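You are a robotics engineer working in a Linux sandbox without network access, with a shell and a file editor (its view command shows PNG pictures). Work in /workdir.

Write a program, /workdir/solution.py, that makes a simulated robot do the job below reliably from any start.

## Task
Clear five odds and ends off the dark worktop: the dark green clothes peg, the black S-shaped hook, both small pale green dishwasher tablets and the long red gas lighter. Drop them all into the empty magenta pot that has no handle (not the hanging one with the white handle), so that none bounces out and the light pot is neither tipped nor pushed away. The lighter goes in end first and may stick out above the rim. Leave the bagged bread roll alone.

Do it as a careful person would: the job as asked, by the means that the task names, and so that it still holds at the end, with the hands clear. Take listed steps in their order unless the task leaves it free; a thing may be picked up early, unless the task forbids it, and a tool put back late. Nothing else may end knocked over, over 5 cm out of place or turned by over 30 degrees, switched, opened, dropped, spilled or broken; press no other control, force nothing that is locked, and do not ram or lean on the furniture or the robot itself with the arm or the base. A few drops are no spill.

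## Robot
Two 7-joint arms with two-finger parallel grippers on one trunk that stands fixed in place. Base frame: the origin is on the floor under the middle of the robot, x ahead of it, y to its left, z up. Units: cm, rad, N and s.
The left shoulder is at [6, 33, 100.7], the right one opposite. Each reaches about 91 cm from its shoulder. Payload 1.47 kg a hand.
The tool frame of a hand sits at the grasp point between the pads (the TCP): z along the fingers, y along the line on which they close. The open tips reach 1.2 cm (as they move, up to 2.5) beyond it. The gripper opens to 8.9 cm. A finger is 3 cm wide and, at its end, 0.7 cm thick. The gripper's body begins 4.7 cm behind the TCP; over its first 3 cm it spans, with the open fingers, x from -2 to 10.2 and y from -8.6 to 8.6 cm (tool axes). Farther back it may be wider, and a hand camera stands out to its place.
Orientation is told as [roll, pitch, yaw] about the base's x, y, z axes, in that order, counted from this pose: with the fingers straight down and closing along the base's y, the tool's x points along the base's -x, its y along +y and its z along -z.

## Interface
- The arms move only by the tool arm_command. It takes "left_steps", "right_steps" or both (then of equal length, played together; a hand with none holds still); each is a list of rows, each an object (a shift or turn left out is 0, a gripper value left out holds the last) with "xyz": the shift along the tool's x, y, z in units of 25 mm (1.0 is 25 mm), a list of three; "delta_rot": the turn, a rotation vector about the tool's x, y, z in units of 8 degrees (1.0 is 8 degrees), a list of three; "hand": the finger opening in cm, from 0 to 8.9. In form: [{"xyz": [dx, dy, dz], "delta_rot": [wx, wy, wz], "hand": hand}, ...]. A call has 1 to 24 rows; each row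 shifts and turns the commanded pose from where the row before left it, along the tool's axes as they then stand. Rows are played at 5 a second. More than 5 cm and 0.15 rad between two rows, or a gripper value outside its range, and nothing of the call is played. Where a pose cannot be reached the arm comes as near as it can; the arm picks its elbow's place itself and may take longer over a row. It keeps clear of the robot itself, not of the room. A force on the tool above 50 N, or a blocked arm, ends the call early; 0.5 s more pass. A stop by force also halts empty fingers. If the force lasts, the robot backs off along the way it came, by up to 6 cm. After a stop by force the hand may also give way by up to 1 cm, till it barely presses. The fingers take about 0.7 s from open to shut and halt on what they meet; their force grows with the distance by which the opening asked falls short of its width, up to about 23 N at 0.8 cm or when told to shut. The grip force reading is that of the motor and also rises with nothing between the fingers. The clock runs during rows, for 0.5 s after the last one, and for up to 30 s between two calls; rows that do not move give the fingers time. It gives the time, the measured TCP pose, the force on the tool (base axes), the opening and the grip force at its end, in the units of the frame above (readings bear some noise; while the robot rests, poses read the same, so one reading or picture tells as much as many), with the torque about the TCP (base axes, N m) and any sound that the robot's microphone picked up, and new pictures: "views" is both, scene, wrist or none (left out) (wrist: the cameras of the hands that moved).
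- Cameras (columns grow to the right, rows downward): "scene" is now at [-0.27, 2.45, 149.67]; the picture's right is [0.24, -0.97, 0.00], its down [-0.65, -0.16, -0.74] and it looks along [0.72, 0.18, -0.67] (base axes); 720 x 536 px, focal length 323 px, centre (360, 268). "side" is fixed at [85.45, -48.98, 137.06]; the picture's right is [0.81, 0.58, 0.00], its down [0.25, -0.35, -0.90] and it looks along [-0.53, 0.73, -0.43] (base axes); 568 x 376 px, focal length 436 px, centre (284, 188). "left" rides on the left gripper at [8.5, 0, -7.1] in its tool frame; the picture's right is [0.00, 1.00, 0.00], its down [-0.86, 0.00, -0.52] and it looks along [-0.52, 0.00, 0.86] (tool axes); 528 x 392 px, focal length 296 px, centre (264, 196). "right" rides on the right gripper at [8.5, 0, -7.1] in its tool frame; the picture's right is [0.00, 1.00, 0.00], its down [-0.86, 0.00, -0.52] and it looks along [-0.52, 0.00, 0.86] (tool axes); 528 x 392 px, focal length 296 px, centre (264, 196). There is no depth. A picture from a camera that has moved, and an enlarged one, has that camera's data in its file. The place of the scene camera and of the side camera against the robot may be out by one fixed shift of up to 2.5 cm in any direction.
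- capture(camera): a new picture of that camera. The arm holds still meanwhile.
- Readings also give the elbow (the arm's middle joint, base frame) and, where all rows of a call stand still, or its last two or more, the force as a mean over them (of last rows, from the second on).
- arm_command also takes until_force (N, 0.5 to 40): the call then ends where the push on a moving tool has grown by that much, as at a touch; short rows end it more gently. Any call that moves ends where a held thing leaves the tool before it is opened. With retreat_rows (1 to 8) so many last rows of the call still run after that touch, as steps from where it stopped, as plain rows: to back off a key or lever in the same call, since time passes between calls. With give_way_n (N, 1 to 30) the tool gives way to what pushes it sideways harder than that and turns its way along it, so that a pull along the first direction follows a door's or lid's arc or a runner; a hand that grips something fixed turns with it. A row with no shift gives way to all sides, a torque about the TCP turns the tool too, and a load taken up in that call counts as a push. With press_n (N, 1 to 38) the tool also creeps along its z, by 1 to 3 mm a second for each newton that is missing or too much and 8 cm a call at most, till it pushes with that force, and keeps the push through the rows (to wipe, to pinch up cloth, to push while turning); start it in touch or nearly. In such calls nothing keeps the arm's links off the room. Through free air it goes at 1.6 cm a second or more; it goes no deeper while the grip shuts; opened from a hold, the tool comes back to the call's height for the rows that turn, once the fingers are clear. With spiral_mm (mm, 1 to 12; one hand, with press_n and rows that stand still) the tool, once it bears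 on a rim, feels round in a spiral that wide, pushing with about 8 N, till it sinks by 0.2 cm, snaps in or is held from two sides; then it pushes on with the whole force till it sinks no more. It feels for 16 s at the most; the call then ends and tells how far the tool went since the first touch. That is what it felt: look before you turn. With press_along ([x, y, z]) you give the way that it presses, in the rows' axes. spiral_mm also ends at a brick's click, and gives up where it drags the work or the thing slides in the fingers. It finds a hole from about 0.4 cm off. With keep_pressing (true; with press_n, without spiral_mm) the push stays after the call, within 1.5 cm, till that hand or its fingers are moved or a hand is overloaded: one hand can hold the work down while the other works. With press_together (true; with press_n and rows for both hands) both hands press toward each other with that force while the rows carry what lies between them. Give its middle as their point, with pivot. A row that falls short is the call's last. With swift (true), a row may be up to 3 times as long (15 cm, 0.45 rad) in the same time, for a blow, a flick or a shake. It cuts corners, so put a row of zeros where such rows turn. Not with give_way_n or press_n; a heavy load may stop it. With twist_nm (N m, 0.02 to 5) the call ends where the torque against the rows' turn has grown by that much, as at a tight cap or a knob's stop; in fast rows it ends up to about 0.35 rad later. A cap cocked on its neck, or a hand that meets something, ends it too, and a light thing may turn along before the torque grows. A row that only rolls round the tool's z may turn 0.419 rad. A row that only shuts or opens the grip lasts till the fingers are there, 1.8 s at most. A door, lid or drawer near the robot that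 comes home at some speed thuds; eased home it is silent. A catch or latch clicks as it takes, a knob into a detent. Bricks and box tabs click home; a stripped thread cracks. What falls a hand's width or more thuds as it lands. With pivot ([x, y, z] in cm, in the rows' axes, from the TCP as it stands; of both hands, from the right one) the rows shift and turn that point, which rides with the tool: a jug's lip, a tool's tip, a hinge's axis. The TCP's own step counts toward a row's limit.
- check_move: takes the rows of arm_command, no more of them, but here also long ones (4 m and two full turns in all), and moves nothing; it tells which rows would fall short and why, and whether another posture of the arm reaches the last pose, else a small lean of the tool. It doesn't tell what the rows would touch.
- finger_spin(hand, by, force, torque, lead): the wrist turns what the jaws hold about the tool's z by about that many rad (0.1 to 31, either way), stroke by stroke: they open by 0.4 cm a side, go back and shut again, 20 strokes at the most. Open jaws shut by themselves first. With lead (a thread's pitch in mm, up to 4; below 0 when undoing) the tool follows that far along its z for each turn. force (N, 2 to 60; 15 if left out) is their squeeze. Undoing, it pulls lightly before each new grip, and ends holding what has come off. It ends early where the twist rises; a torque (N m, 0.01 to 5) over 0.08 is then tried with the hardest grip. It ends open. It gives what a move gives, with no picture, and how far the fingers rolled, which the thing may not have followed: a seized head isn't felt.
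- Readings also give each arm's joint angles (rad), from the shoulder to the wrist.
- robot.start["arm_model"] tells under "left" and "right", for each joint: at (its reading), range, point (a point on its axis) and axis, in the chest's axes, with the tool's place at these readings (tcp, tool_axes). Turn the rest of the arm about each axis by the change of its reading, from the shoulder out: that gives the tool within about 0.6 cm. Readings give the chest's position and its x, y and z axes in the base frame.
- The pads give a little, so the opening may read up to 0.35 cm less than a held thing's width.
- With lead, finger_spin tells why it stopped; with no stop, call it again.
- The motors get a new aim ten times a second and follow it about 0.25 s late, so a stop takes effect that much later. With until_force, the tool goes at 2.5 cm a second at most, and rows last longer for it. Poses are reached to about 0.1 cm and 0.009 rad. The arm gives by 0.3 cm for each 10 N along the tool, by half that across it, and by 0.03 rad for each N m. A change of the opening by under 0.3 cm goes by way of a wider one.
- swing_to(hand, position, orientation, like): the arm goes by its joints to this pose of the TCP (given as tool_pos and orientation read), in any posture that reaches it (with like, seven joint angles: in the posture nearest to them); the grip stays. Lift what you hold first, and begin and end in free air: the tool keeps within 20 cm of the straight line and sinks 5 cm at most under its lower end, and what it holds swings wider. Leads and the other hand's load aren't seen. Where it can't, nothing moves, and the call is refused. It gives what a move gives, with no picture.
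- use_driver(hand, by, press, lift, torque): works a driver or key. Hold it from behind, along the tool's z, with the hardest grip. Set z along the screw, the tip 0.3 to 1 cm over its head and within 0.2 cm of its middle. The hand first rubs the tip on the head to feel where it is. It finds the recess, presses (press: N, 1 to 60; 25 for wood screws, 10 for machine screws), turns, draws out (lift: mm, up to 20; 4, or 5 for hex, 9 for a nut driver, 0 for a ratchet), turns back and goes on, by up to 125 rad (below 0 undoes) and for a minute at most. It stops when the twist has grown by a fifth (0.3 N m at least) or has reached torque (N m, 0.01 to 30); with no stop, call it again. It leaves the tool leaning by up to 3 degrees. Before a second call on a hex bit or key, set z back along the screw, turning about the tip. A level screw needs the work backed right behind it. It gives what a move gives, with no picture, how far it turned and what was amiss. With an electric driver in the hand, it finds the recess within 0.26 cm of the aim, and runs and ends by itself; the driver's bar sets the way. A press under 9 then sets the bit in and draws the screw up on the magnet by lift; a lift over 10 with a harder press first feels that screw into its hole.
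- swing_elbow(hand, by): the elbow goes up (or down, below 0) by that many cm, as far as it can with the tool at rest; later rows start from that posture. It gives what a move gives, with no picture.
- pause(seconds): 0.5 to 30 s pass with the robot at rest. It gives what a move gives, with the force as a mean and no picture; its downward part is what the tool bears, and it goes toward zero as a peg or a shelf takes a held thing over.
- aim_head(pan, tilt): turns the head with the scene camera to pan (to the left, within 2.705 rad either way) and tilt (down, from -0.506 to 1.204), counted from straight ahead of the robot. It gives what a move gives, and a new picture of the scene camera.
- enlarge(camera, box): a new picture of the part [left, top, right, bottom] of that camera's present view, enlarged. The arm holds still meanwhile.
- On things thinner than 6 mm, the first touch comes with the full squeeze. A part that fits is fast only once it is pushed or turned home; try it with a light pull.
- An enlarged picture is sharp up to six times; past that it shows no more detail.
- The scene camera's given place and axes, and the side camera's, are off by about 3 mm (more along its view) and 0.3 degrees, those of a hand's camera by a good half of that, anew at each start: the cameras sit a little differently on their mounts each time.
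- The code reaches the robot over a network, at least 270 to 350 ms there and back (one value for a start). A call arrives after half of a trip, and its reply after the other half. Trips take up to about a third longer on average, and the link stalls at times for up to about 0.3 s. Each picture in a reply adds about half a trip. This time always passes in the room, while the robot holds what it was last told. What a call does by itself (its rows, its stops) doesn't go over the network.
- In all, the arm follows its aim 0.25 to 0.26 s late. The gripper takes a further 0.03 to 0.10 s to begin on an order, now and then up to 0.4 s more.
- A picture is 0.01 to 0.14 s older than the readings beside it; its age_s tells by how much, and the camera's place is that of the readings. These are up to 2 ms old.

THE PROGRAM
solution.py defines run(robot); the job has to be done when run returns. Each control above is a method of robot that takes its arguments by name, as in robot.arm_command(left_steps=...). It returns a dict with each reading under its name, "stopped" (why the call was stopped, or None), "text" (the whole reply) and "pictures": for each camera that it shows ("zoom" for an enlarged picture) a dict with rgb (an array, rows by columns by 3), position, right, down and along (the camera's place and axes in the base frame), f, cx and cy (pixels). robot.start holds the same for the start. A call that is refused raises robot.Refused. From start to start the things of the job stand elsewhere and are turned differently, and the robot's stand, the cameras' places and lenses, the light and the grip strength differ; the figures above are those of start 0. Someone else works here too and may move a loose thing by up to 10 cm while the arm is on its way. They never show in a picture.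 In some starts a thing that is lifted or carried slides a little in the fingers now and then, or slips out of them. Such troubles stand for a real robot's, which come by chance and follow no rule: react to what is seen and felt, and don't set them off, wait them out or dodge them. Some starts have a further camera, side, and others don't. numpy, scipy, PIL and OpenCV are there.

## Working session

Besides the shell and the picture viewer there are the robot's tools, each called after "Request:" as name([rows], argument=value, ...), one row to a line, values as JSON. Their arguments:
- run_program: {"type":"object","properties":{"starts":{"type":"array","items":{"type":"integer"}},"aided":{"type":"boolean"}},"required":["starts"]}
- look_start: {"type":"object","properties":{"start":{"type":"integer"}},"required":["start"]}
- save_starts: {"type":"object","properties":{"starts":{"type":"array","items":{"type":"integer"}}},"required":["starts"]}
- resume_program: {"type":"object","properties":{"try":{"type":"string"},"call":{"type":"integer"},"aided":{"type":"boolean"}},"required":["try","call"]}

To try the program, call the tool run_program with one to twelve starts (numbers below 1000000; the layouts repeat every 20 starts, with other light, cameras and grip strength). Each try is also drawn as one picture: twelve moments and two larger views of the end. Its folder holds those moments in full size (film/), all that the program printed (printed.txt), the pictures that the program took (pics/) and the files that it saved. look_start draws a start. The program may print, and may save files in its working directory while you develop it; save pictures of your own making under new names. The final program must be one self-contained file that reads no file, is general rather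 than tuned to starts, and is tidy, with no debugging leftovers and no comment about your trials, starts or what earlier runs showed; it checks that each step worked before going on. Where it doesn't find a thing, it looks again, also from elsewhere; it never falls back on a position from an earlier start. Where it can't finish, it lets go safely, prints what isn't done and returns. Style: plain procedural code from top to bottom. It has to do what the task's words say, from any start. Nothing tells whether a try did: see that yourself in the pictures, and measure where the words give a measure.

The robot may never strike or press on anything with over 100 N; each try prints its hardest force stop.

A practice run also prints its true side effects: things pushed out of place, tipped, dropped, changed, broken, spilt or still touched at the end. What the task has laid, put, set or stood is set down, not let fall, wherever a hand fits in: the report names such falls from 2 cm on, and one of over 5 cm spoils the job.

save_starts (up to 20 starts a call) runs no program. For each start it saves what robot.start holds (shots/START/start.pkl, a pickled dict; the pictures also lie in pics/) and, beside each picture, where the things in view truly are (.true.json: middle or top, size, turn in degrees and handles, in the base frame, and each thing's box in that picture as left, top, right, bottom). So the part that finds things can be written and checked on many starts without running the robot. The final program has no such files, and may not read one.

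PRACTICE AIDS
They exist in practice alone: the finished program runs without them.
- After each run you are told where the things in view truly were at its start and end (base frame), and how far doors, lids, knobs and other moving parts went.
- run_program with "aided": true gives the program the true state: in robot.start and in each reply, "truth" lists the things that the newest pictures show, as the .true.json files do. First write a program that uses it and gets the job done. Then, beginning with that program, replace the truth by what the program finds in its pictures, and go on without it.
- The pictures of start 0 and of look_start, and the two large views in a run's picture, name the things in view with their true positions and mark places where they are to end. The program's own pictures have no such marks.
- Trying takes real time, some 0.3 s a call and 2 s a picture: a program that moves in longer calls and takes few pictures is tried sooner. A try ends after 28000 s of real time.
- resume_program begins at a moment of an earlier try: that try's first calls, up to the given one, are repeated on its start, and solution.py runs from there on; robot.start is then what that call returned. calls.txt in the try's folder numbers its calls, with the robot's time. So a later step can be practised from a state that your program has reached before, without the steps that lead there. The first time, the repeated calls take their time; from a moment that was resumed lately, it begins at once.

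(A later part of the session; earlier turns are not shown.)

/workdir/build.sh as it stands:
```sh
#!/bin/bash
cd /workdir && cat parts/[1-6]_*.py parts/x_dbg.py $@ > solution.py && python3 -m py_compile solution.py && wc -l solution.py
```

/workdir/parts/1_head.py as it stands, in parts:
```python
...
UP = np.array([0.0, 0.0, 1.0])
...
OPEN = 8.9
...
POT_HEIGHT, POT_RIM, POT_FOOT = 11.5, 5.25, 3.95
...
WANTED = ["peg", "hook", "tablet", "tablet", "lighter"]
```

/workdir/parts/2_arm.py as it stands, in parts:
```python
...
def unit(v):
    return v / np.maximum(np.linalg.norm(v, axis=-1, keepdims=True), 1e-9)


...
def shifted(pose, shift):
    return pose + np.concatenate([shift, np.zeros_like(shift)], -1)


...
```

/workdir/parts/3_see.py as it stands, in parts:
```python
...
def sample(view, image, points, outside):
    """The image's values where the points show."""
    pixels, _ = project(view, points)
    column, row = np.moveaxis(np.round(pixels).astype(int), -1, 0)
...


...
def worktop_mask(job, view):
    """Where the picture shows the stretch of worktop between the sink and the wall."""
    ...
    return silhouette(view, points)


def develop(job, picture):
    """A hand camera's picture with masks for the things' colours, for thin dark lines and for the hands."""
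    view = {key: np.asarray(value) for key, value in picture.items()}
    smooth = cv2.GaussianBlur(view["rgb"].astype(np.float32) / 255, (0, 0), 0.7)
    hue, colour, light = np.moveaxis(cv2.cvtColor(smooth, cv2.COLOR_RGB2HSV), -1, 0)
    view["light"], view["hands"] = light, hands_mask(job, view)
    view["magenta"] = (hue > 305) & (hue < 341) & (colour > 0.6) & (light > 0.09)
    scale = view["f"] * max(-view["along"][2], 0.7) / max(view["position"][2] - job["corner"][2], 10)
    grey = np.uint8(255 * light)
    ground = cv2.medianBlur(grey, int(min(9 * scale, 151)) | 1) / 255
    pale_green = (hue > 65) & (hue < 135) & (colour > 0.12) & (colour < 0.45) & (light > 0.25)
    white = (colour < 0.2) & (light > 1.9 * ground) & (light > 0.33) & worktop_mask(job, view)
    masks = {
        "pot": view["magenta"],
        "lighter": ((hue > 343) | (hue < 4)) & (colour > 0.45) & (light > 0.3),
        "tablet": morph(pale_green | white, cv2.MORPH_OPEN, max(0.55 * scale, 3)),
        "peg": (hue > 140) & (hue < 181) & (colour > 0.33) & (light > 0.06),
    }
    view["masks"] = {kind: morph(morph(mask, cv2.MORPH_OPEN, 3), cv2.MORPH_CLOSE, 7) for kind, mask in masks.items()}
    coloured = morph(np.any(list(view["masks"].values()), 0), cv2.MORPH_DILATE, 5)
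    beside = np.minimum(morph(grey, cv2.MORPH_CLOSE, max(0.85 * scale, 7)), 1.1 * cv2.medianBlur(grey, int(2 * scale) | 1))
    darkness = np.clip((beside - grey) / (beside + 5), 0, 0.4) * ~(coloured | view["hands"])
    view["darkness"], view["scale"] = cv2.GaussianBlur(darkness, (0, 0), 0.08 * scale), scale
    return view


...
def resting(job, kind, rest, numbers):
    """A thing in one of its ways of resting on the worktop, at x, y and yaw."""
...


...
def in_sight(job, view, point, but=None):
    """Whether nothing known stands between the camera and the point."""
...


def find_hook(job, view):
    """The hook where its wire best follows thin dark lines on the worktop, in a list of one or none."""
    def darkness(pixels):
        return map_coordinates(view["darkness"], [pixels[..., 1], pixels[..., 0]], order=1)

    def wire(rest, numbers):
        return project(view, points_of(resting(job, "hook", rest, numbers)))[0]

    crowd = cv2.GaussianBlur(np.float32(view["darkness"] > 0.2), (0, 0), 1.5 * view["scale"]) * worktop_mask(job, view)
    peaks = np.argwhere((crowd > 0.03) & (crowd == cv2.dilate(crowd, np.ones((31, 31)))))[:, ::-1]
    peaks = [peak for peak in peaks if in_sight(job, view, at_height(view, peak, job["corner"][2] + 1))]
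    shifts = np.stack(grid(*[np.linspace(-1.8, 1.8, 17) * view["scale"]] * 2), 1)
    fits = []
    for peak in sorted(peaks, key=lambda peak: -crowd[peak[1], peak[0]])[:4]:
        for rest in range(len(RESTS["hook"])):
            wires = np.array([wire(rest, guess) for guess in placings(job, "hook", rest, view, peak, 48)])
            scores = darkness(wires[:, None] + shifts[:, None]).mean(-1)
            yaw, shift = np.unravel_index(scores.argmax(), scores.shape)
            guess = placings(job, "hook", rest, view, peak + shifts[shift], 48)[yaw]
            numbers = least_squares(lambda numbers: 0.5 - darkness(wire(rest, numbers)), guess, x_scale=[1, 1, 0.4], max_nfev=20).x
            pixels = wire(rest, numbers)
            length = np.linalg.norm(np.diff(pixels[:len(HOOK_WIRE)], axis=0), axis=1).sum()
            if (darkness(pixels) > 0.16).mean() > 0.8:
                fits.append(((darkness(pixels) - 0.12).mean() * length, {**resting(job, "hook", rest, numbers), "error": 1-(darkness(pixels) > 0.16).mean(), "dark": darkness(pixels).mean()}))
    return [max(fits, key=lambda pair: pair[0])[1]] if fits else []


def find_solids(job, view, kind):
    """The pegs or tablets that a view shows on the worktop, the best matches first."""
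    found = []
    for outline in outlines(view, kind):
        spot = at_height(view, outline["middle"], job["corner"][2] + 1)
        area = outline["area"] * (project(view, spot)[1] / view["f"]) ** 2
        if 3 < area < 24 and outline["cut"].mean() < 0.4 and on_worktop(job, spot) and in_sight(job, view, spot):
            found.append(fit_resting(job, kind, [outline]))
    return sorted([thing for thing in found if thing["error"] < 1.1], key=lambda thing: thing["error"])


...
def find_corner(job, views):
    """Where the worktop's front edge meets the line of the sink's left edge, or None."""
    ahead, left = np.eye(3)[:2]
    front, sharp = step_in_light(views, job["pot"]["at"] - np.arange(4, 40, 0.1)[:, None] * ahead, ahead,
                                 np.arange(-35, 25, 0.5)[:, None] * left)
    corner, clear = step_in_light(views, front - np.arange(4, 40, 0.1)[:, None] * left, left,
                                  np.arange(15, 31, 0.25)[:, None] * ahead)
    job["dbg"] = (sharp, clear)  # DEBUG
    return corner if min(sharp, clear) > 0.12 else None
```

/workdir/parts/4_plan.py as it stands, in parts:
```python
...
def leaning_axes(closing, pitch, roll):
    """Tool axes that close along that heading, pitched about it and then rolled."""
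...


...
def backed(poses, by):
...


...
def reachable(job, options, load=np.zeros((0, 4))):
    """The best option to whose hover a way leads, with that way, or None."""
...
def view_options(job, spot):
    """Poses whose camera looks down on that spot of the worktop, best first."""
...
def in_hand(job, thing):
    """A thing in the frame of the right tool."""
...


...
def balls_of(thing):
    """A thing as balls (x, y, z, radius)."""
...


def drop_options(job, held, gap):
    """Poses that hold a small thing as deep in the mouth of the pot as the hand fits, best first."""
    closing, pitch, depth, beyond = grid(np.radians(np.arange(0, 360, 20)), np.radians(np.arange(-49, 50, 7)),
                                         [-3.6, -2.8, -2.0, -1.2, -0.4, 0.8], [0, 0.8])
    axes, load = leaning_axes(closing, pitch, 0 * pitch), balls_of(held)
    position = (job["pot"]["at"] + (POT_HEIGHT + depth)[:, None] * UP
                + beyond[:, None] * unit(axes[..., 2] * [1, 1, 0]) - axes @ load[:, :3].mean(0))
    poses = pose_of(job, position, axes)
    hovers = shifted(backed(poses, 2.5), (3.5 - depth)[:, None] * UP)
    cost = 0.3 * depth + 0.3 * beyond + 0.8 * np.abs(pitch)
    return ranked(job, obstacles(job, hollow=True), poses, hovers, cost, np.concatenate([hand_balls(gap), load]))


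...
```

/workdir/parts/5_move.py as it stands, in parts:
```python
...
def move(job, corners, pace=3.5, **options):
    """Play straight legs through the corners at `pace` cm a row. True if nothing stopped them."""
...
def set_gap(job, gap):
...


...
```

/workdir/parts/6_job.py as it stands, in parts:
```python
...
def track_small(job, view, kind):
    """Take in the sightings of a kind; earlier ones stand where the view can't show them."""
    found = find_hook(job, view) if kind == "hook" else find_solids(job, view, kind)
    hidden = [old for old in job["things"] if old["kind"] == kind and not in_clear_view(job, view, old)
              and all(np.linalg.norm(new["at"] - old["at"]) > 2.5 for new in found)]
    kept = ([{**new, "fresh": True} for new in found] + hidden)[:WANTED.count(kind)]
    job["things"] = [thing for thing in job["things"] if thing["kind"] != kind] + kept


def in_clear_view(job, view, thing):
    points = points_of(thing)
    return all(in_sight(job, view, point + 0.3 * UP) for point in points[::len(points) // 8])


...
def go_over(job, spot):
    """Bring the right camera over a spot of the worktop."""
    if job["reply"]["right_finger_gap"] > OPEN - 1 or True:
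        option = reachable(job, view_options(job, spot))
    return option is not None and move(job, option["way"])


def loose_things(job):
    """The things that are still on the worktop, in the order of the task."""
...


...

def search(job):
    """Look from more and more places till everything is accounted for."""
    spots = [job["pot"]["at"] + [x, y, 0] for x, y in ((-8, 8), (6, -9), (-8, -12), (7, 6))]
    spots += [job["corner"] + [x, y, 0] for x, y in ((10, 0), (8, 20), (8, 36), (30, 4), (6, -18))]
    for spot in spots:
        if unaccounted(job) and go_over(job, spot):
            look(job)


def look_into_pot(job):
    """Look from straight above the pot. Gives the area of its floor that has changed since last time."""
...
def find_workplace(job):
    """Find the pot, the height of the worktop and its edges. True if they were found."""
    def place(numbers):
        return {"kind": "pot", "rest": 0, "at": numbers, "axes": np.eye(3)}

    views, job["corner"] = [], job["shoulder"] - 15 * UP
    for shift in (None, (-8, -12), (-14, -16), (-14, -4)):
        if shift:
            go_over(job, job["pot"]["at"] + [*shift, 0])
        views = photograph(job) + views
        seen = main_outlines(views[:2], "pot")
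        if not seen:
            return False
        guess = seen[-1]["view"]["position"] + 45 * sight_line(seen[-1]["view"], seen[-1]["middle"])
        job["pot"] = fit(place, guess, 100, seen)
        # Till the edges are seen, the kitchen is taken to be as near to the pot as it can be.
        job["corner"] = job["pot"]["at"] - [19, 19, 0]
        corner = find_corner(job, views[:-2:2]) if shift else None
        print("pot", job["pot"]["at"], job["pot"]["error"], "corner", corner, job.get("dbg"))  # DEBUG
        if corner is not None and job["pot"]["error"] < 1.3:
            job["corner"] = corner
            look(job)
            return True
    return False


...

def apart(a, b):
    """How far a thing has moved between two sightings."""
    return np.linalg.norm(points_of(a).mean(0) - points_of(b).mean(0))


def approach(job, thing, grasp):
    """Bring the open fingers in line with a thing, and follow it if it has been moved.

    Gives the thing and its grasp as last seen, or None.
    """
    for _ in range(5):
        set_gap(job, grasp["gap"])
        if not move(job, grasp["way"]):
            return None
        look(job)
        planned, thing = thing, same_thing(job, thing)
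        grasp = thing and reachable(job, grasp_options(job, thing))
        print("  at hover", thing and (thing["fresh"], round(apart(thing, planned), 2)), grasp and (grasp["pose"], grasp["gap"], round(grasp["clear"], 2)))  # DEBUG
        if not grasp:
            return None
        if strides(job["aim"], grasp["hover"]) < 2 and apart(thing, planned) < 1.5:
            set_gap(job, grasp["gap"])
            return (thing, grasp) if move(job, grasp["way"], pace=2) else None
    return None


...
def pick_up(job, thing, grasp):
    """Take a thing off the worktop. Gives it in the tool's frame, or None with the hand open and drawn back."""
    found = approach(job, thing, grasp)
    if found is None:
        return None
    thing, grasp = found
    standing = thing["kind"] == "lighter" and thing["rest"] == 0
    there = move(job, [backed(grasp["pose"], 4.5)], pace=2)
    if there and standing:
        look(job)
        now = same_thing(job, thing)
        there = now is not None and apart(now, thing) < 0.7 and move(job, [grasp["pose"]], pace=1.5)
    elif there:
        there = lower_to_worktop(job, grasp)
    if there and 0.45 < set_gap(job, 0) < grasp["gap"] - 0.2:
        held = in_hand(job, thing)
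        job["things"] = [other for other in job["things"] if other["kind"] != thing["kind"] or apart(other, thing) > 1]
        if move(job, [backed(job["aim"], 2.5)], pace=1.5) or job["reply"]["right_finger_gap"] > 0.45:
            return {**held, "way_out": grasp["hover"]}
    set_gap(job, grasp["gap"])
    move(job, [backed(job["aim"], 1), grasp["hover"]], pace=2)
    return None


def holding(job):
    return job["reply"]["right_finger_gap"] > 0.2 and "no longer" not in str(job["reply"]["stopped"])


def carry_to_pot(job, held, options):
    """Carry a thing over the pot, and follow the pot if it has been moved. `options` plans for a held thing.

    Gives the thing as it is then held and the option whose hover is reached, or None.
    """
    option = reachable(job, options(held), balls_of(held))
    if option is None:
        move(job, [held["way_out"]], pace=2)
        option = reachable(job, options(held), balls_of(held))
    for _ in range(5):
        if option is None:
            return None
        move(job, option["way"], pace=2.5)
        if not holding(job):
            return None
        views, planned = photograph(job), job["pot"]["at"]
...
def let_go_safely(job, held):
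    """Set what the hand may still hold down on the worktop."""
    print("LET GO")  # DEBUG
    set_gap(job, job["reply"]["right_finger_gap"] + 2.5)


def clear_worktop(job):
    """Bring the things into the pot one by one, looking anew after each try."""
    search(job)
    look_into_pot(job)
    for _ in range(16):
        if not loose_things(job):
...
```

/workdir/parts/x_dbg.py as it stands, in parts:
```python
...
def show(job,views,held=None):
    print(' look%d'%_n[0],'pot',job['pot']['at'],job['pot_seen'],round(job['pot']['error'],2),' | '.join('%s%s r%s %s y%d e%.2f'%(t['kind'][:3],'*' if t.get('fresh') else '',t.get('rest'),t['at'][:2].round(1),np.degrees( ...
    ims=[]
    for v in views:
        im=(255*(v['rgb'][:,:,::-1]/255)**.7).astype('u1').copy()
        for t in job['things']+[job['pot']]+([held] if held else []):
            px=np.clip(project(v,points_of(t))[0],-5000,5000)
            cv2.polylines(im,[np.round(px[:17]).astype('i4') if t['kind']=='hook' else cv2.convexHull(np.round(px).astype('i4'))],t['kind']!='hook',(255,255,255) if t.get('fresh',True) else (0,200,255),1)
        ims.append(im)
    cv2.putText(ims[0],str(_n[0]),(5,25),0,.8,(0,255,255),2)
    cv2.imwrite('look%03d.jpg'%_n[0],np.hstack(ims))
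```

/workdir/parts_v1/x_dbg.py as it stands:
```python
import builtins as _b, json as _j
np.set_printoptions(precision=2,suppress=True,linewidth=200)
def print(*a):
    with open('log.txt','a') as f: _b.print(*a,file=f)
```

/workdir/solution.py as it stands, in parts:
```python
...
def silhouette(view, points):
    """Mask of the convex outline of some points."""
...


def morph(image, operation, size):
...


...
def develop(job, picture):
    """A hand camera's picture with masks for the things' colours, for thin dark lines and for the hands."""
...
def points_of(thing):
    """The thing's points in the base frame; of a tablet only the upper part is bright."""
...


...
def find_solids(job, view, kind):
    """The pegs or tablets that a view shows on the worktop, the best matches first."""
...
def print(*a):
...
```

View /tmp/m.jpg

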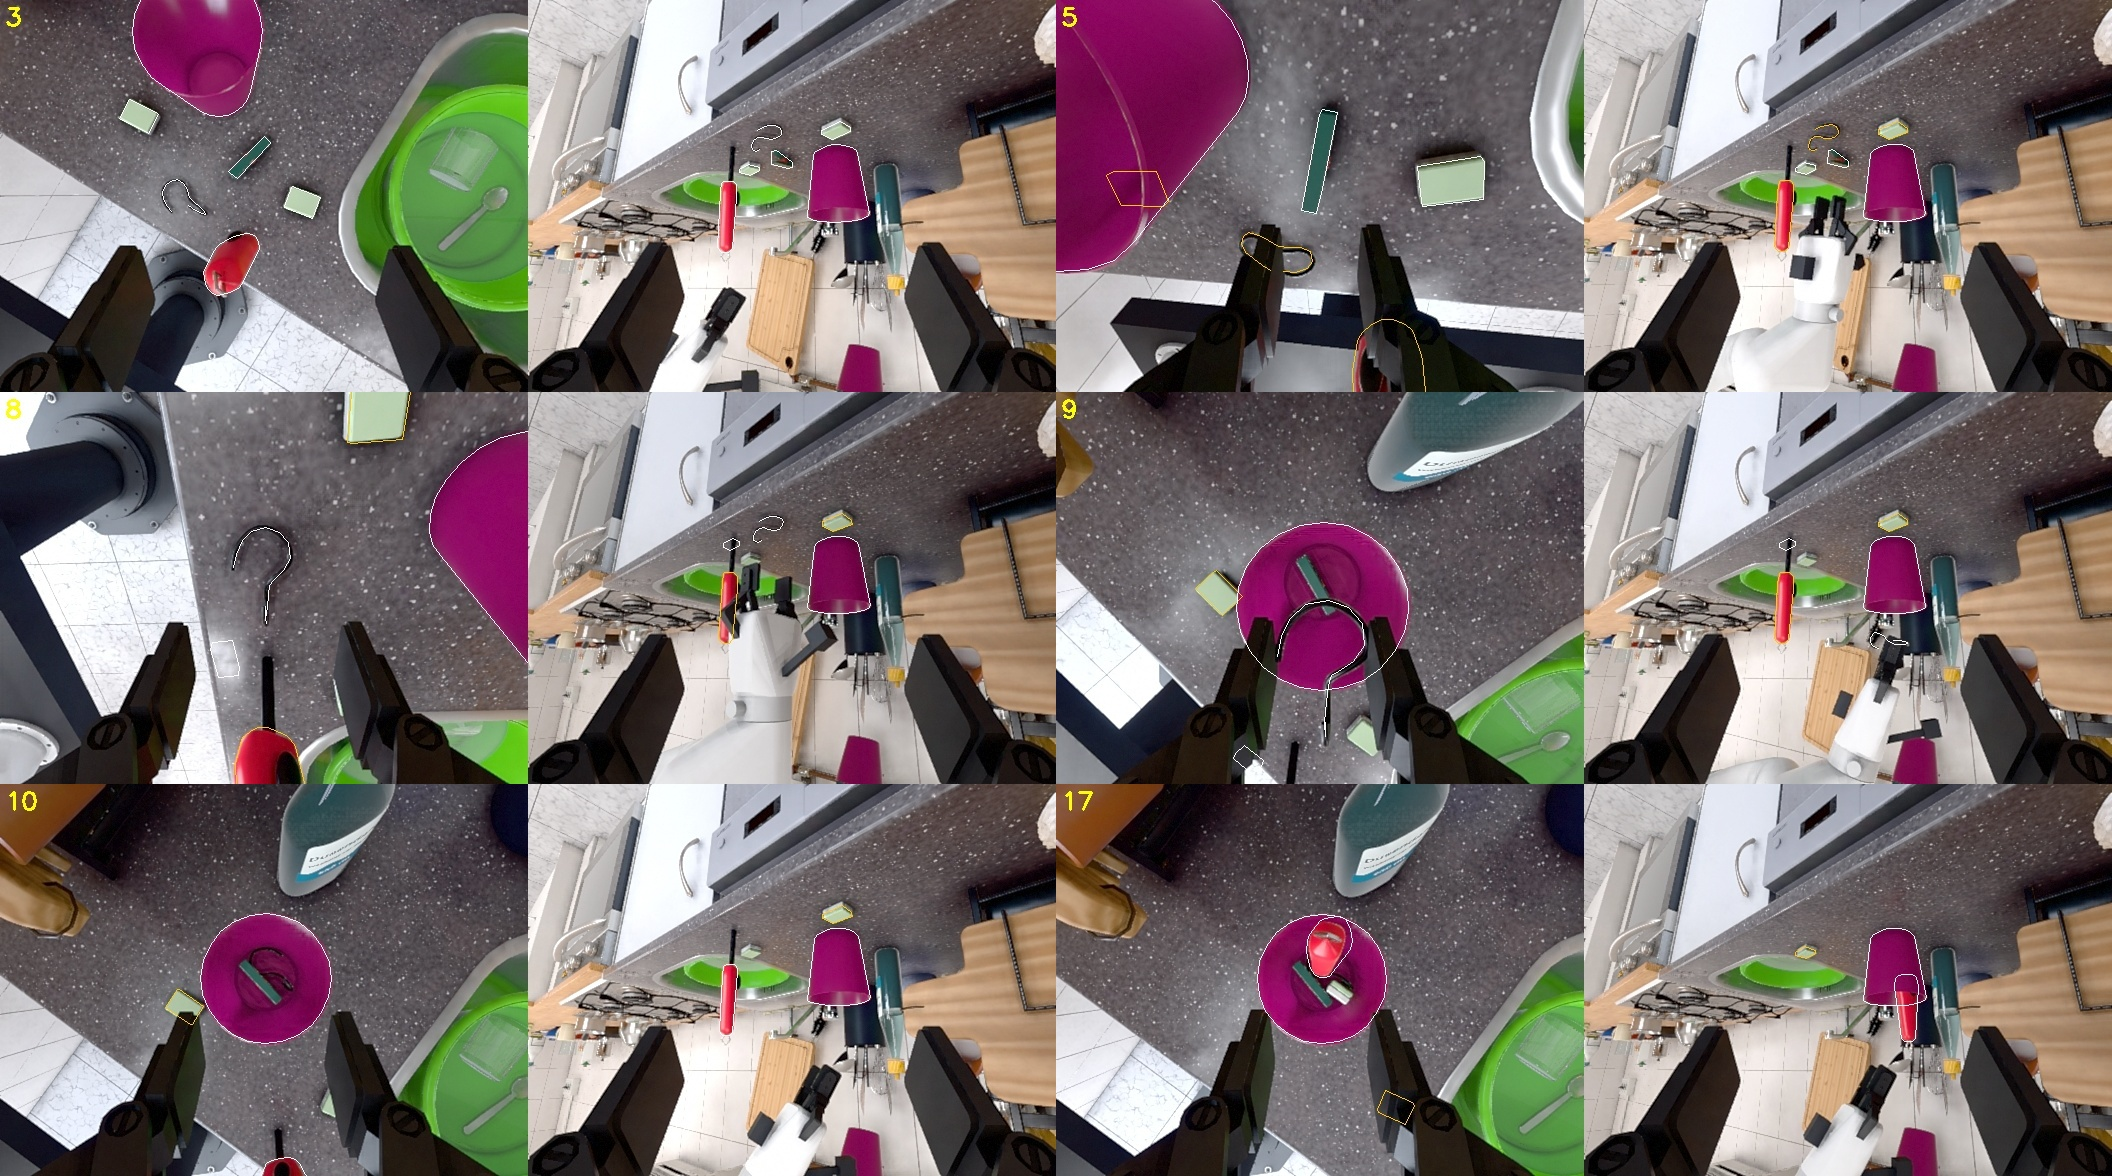

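```bash
cd /workdir && cat > replay.py <<'EOF'
import pickle,glob,sys,numpy as np,cv2,importlib.util,os
os.makedirs('/tmp/rp',exist_ok=True)
spec=importlib.util.spec_from_file_location('S','/workdir/solution.py');S=importlib.util.module_from_spec(spec);spec.loader.exec_module(S)
S.print=print
def load(f):
    job=pickle.load(open(f,'rb'))
    for t in job['things']+([job['pot']] if job['pot'] else []): t['seen']=[]
    views=[S.develop(job,p) for p in job['pics']]
    return job,views
EOF
cat seetest2.py | head -40; cat > /tmp/t1.py <<'EOF'
import sys; sys.path.insert(0,'/workdir')
from replay import *
for f in sorted(glob.glob('/workdir/runs/010_*/look0[012]*.pkl')):
    job,views=load(f)
    if job['pot'] is None or 'look002' in f: continue
    v=views[0]
    for t in S.find_solids(job,v,'tablet'):
        shape=S.silhouette(v,S.points_of(t))
        inner=S.morph(shape,cv2.MORPH_ERODE,5);ring=S.morph(shape,cv2.MORPH_DILATE,11)&~S.morph(shape,cv2.MORPH_DILATE,5)
        print(f[-20:],t['at'].round(1),t['rest'],round(t['error'],2),np.median(v['rgb'][inner],0),np.median(v['rgb'][ring],0),round(np.median(v['light'][inner])/np.median(v['light'][ring]),2))
EOF
python3 /tmp/t1.py
```

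```text
from seetest import *
exec(offline.build(['parts/1_head.py','parts/2_arm.py','parts/3_see.py','parts/4_plan.py']))
for d in sorted(glob.glob('runs/009*')):
    s=int(d.split('start')[-1]);T=true(s);g=lambda n:[x for k,x,y in T if k==n][0]
    hk=g('hook');job={'corner':np.array([hk[0]-4.4,hk[1]-15.3,86.5]),'pot':{'at':np.array([*g('pot')[:2],86.5])},'things':[],'left_arm':[]}
    for f in sorted(glob.glob(d+'/pics/*_right.png'))[-3:]:
        t0=time.time();p=load(f);job['reply']=fake(p,'right',8.9);v=develop(job,p)
        th=find_solids(job,v,'peg')+find_solids(job,v,'tablet');t1=time.time();th+=find_hook(job,v)
        print(s,f[-13:-10],'%.1f %.1f'%(t1-t0,time.time()-t1),' | '.join(err({'clear':0,'wire':t.get('dark',0),**t},T).replace(' c0','') for t in th))
_start40/look003.pkl [54.8 14.7 86.4] 0 0.28 [159. 187. 148.] [42. 38. 40.] 4.25
_start40/look003.pkl [56.3 -6.7 86.4] 0 0.28 [163. 192. 153.] [42.5 38.5 42. ] 4.48
_start40/look004.pkl [54.8 14.6 86.4] 0 0.15 [165. 194. 153.] [88. 84. 89.] 2.1
_start40/look004.pkl [56.3 -6.9 86.4] 0 0.28 [171. 201. 160.] [58. 54. 59.] 3.36
_start40/look005.pkl [56.1 -6.8 86.4] 0 0.36 [152. 179. 142.] [42. 37. 37.] 4.07
_start40/look006.pkl [54.5 14.8 86.4] 0 0.25 [157. 184. 145.] [52. 47. 50.] 3.48
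_start40/look007.pkl [54.9 14.6 86.4] 0 0.26 [149. 176. 138.] [77.  75.5 80. ] 2.16
_start40/look008.pkl [47.2  0.4 88.2] 2 0.56 [201. 201. 210.] [133. 131. 138.] 1.52
_start40/look009.pkl [54.9 14.6 86.4] 0 0.36 [161. 188. 149.] [100.  91.  94.] 1.8
_start40/look009.pkl [56.3 -6.7 86.4] 0 0.73 [172.5 202.  162. ] [53. 54. 59.] 3.39
_start40/look009.pkl [46.5  7.  86.4] 0 0.78 [82. 79. 84.] [13.5  9.   5. ] 5.64
_start40/look011.pkl [54.5 14.7 86.4] 0 0.41 [153. 180. 141.] [37. 32. 33.] 4.46
_start40/look015.pkl [56.2 -6.8 86.4] 0 0.22 [157. 185. 146.] [38. 30. 33.] 4.79
_start40/look018.pkl [56.2 -6.7 86.4] 0 0.27 [164. 193. 155.] [44. 41. 45.] 4.17
_start40/look021.pkl [55.8 -7.  86.4] 0 0.29 [166.  195.5 156. ] [52. 47. 51.] 3.72
_start40/look022.pkl [55.8 -6.8 86.4] 0 0.27 [161. 190. 152.] [42. 39. 43.] 4.13
_start40/look025.pkl [56.4 -7.  86.4] 0 0.3 [165. 194. 155.] [50.  45.5 49. ] 3.9
_start40/look026.pkl [56.4 -6.8 86.4] 0 0.27 [174. 204. 163.] [46. 43. 47.] 4.26
_start40/look029.pkl [56.7 -8.2 88.2] 2 0.42 [157.5 183.  149. ] [61.  57.5 60. ] 2.85
_start41/look003.pkl [ 70.6 -11.3  86.5] 0 0.15 [137. 156. 120.] [32. 27. 28.] 4.94
_start41/look003.pkl [62.7 14.1 86.5] 0 0.29 [132. 150. 115.] [35. 28. 30.] 4.26
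_start41/look004.pkl [62.8 13.9 86.5] 0 0.24 [142. 162. 125.] [41. 36. 38.] 4.11
_start41/look004.pkl [ 70.7 -11.6  86.5] 0 0.28 [138. 157. 120.] [37. 31. 33.] 4.1
_start41/look005.pkl [62.6 14.  86.5] 0 0.17 [124. 142. 109.] [32. 28. 30.] 4.19
_start41/look006.pkl [ 71.  -11.5  86.5] 0 0.47 [113. 129.  97.] [32. 25. 26.] 3.94
_start41/look007.pkl [62.6 14.1 86.5] 0 0.29 [132. 150. 115.] [40. 35. 37.] 3.65
_start41/look007.pkl [ 70.5 -11.5  86.5] 0 0.35 [130. 149. 114.] [40. 36. 37.] 3.54
_start41/look008.pkl [62.6 14.  86.5] 0 0.18 [125. 143. 110.] [36. 31. 32.] 3.94
_start41/look008.pkl [ 70.6 -11.4  86.5] 0 0.32 [124. 142. 109.] [24. 19. 20.] 5.84
_start41/look009.pkl [ 70.9 -11.1  86.5] 0 0.49 [128. 146. 112.] [35.  28.  27.5] 4.0
_start41/look010.pkl [ 70.6 -11.4  86.5] 0 0.23 [119. 136. 104.] [31.5 27.  29. ] 4.27
_start41/look010.pkl [62.6 14.1 86.5] 0 0.33 [122. 140. 107.] [34. 30. 31.] 3.94
_start41/look011.pkl [62.6 14.  86.5] 0 0.18 [127. 144. 111.] [35. 30. 32.] 4.07
_start41/look011.pkl [ 70.5 -11.5  86.5] 0 0.3 [126. 144. 111.] [32. 28. 29.] 4.43
_start41/look012.pkl [62.6 14.1 86.5] 0 0.58 [128. 146. 112.] [29.5 26.  25. ] 4.33
_start41/look013.pkl [ 70.3 -11.2  86.5] 0 0.76 [139. 159. 123.] [29.5 26.  26. ] 5.03
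_start41/look014.pkl [ 70.7 -11.5  86.5] 0 0.7 [138. 157. 120.] [21. 14. 14.] 7.29
_start41/look015.pkl [ 70.5 -11.2  86.5] 0 0.26 [131. 149. 114.] [32. 28. 28.] 4.45
```

```bash
cd /workdir && cat > /tmp/t2.py <<'EOF'
import sys; sys.path.insert(0,'/workdir')
from replay import *
ims=[]
for f,k in (('010_start40/look030',0),('010_start40/look029',0),('010_start40/look017',0),('010_start41/look017',0),('010_start41/look016',0),('010_start40/look012',0)):
    job=pickle.load(open('runs/'+f+'.pkl','rb'))
    ims.append(job['pics'][0]['rgb'][:,:,::-1])
cv2.imwrite('/tmp/m.jpg',np.vstack([np.hstack(ims[:3]),np.hstack(ims[3:])]))
EOF
python3 /tmp/t2.py; ls runs/010_start40 | head -8; ls runs/010_start40/pics | head -4; du -sh runs; df -h /workdir | tail -1
```

```text
calls.txt
film
film.png
log.txt
look001.pkl
look002.pkl
look003.jpg
look003.pkl
000_left.json
000_left.png
000_right.json
000_right.png
432M	runs
/dev/vda        252G  2.0G   80G   3% /
```

View /tmp/m.jpg

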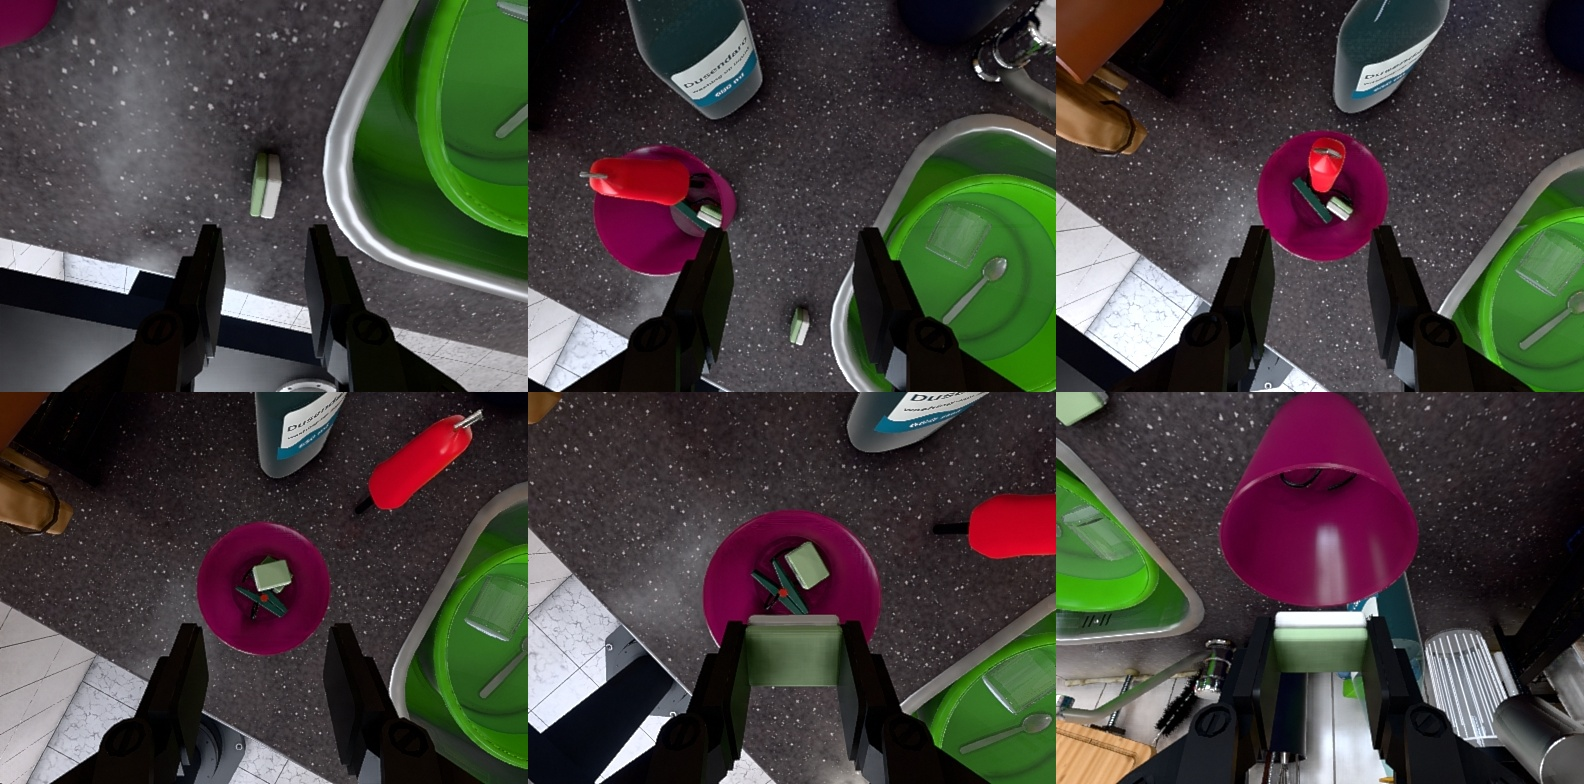

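```bash
cd /workdir && cp -r parts parts_v2 && python3 - <<'EOF'
import re
p='parts/3_see.py';s=open(p).read()
s=s.replace('''    pale_green = (hue > 65) & (hue < 135) & (colour > 0.12) & (colour < 0.45) & (light > 0.25)
    white = (colour < 0.2) & (light > 1.9 * ground) & (light > 0.33) & worktop_mask(job, view)
''','''    view["pale"] = (hue > 65) & (hue < 135) & (colour > 0.12) & (colour < 0.45) & (light > 0.25)
    white = (colour < 0.2) & (light > 1.9 * ground) & (light > 0.33) & worktop_mask(job, view)
''').replace("morph(pale_green | white,",'morph(view["pale"] | white,')
s=s.replace('''def find_solids(job, view, kind):''','''def is_glare(job, view, tablet):
    """A tablet shows green or, with its white side up, is far brighter than the worktop round it."""
    shape = silhouette(view, points_of(tablet))
    ring = morph(shape, cv2.MORPH_DILATE, 11) & ~morph(shape, cv2.MORPH_DILATE, 5)
    round_it = max(np.median(view["light"][part]) for part in (ring, ring | worktop_mask(job, view) & ~view["hands"]))
    return view["pale"][shape].mean() < 0.2 and np.median(view["light"][shape]) < 2 * round_it


def find_solids(job, view, kind):''')
s=s.replace('''    """The pegs or tablets that a view shows on the worktop, the best matches first."""''','''    """The pegs or tablets that a view shows on the worktop."""''')
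s=s.replace('''    return sorted([thing for thing in found if thing["error"] < 1.1], key=lambda thing: thing["error"])''','''    return [thing for thing in found if thing["error"] < 1.1 and not (kind == "tablet" and is_glare(job, view, thing))]''')
s=s.replace('''                fits.append(((darkness(pixels) - 0.12).mean() * length, {**resting(job, "hook", rest, numbers), "error": 1-(darkness(pixels) > 0.16).mean(), "dark": darkness(pixels).mean()}))''','''                fits.append(((darkness(pixels) - 0.12).mean() * length, resting(job, "hook", rest, numbers)))''')
s=s.replace('''    job["dbg"] = (sharp, clear)  # DEBUG\n''','''    print("   edges", round(sharp, 2), round(clear, 2))  # DEBUG\n''')
open(p,'w').write(s)

p='parts/x_dbg.py';s=open(p).read()
s=s.replace("t['error']) for t in job['things']","t.get('error',0)) for t in job['things']")
open(p,'w').write(s)

p='parts/4_plan.py';s=open(p).read()
s=s.replace('''    axes, load = leaning_axes(closing, pitch, 0 * pitch), balls_of(held)
    position = (job["pot"]["at"] + (POT_HEIGHT + depth)[:, None] * UP
''','''    axes, load = leaning_axes(closing, pitch, 0 * pitch), balls_of(held)
    middle = job["pot"]["at"]
    for thing in job["things"]:
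        if "rest" not in thing:
            middle = middle - 1.5 * unit((points_of(thing).mean(0) - middle) * [1, 1, 0])
    position = (middle + (POT_HEIGHT + depth)[:, None] * UP
''').replace("[-3.6, -2.8, -2.0, -1.2, -0.4, 0.8], [0, 0.8])","[-3.6, -2.8, -2.0, -1.2, -0.4, 0.8, 2.5], [0, 0.8])").replace("hovers = shifted(backed(poses, 2.5), (3.5 - depth)[:, None] * UP)","hovers = shifted(backed(poses, 2.5), (3.5 - depth)[:, None] * UP)")
open(p,'w').write(s)

p='parts/6_job.py';s=open(p).read()
s=s.replace('''    """Take in the sightings of a kind; earlier ones stand where the view can't show them."""
    found = find_hook(job, view) if kind == "hook" else find_solids(job, view, kind)
    hidden = [old for old in job["things"] if old["kind"] == kind and not in_clear_view(job, view, old)
              and all(np.linalg.norm(new["at"] - old["at"]) > 2.5 for new in found)]
    kept = ([{**new, "fresh": True} for new in found] + hidden)[:WANTED.count(kind)]
    job["things"] = [thing for thing in job["things"] if thing["kind"] != kind] + kept


def in_clear_view(job, view, thing):
    points = points_of(thing)
    return all(in_sight(job, view, point + 0.3 * UP) for point in points[::len(points) // 8])
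''','''    """Take in the sightings of a kind; earlier ones stand unless the view shows that the thing has gone."""
    found = find_hook(job, view) if kind == "hook" else find_solids(job, view, kind)
    kept = [old for old in job["things"] if old["kind"] != kind
            or all(apart(new, old) > 2.5 for new in found) and not has_gone(job, view, old)]
    job["things"] = kept + [{**new, "fresh": True} for new in found]


def has_gone(job, view, thing):
    """Whether a thing's place is in clear view and doesn't show its colour."""
    points, colour = points_of(thing), view["masks"].get(thing["kind"])
    if colour is not None and sample(view, colour, points.mean(0), False):
        return False
    return all(in_sight(job, view, point + 0.3 * UP) for point in points[::len(points) // 8])


def apart(a, b):
    """How far a thing has moved between two sightings."""
    return np.linalg.norm(points_of(a).mean(0) - points_of(b).mean(0))


def forget(job, thing):
    job["things"] = [other for other in job["things"] if other["kind"] != thing["kind"] or apart(other, thing) > 1]
''')
s=s.replace('''def apart(a, b):
    """How far a thing has moved between two sightings."""
    return np.linalg.norm(points_of(a).mean(0) - points_of(b).mean(0))


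def approach''','def approach')
s=s.replace('''    if job["reply"]["right_finger_gap"] > OPEN - 1 or True:
        option = reachable(job, view_options(job, spot))
''','''    option = reachable(job, view_options(job, spot))
''')
s=s.replace('''        print("pot", job["pot"]["at"], job["pot"]["error"], "corner", corner, job.get("dbg"))''','''        print("pot", job["pot"]["at"], job["pot"]["error"], "corner", corner)''')
s=s.replace('''    if there and 0.45 < set_gap(job, 0) < grasp["gap"] - 0.2:
        held = in_hand(job, thing)
        job["things"] = [other for other in job["things"] if other["kind"] != thing["kind"] or apart(other, thing) > 1]
        if move(job, [backed(job["aim"], 2.5)], pace=1.5) or job["reply"]["right_finger_gap"] > 0.45:
            return {**held, "way_out": grasp["hover"]}
''','''    forget(job, thing)
    if there and 0.45 < set_gap(job, 0) < grasp["gap"] - 0.2:
        held = {**in_hand(job, thing), "grasp": {**grasp, "pose": job["aim"]}}
        move(job, [backed(job["aim"], 2.5)], pace=1.5)
        if holding(job):
            return held
''')
s=s.replace('''    return job["reply"]["right_finger_gap"] > 0.2 and "no longer" not in str(job["reply"]["stopped"])
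''','''    """Whether the fingers still have something between them; after a stop they get time to close."""
    return (set_gap(job, 0) if job["reply"]["stopped"] else job["reply"]["right_finger_gap"]) > 0.2
''')
s=s.replace('''[held["way_out"]]''','''[held["grasp"]["hover"]]''')
s=s.replace('''    print("LET GO")  # DEBUG
    set_gap(job, job["reply"]["right_finger_gap"] + 2.5)
''','''    print("LET GO")  # DEBUG
    grasp = held["grasp"]
    if holding(job):
        option = reachable(job, [grasp], balls_of(held))
        move(job, option["way"] if option else [shifted(job["aim"], 3 * UP), grasp["hover"]], pace=2)
        move(job, [grasp["pose"]], pace=0.4, until_force=3)
    set_gap(job, grasp["gap"])
    move(job, [backed(job["aim"], 4)], pace=1.5)
''')
s=s.replace('''    search(job)
    look_into_pot(job)
    for _ in range(16):
        if not loose_things(job):
            search(job)
''','''    search(job)
    look_into_pot(job)
    for _ in range(16):
        if all(thing["kind"] == "lighter" for thing in loose_things(job)):
            search(job)
''')
open(p,'w').write(s)
EOF
./build.sh && python3 /tmp/t1.py | awk '{print $1,$2,$3,$4,$5,$6}' | grep -E "008|009"
```

```text
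1244 solution.py
_start40/look009.pkl [54.9 14.6 86.4] 0 0.36
_start40/look009.pkl [56.3 -6.7 86.4] 0 0.73
_start41/look008.pkl [ 70.6 -11.4 86.5] 0
_start41/look008.pkl [62.6 14. 86.5] 0 0.18
_start41/look009.pkl [ 70.9 -11.1 86.5] 0
```

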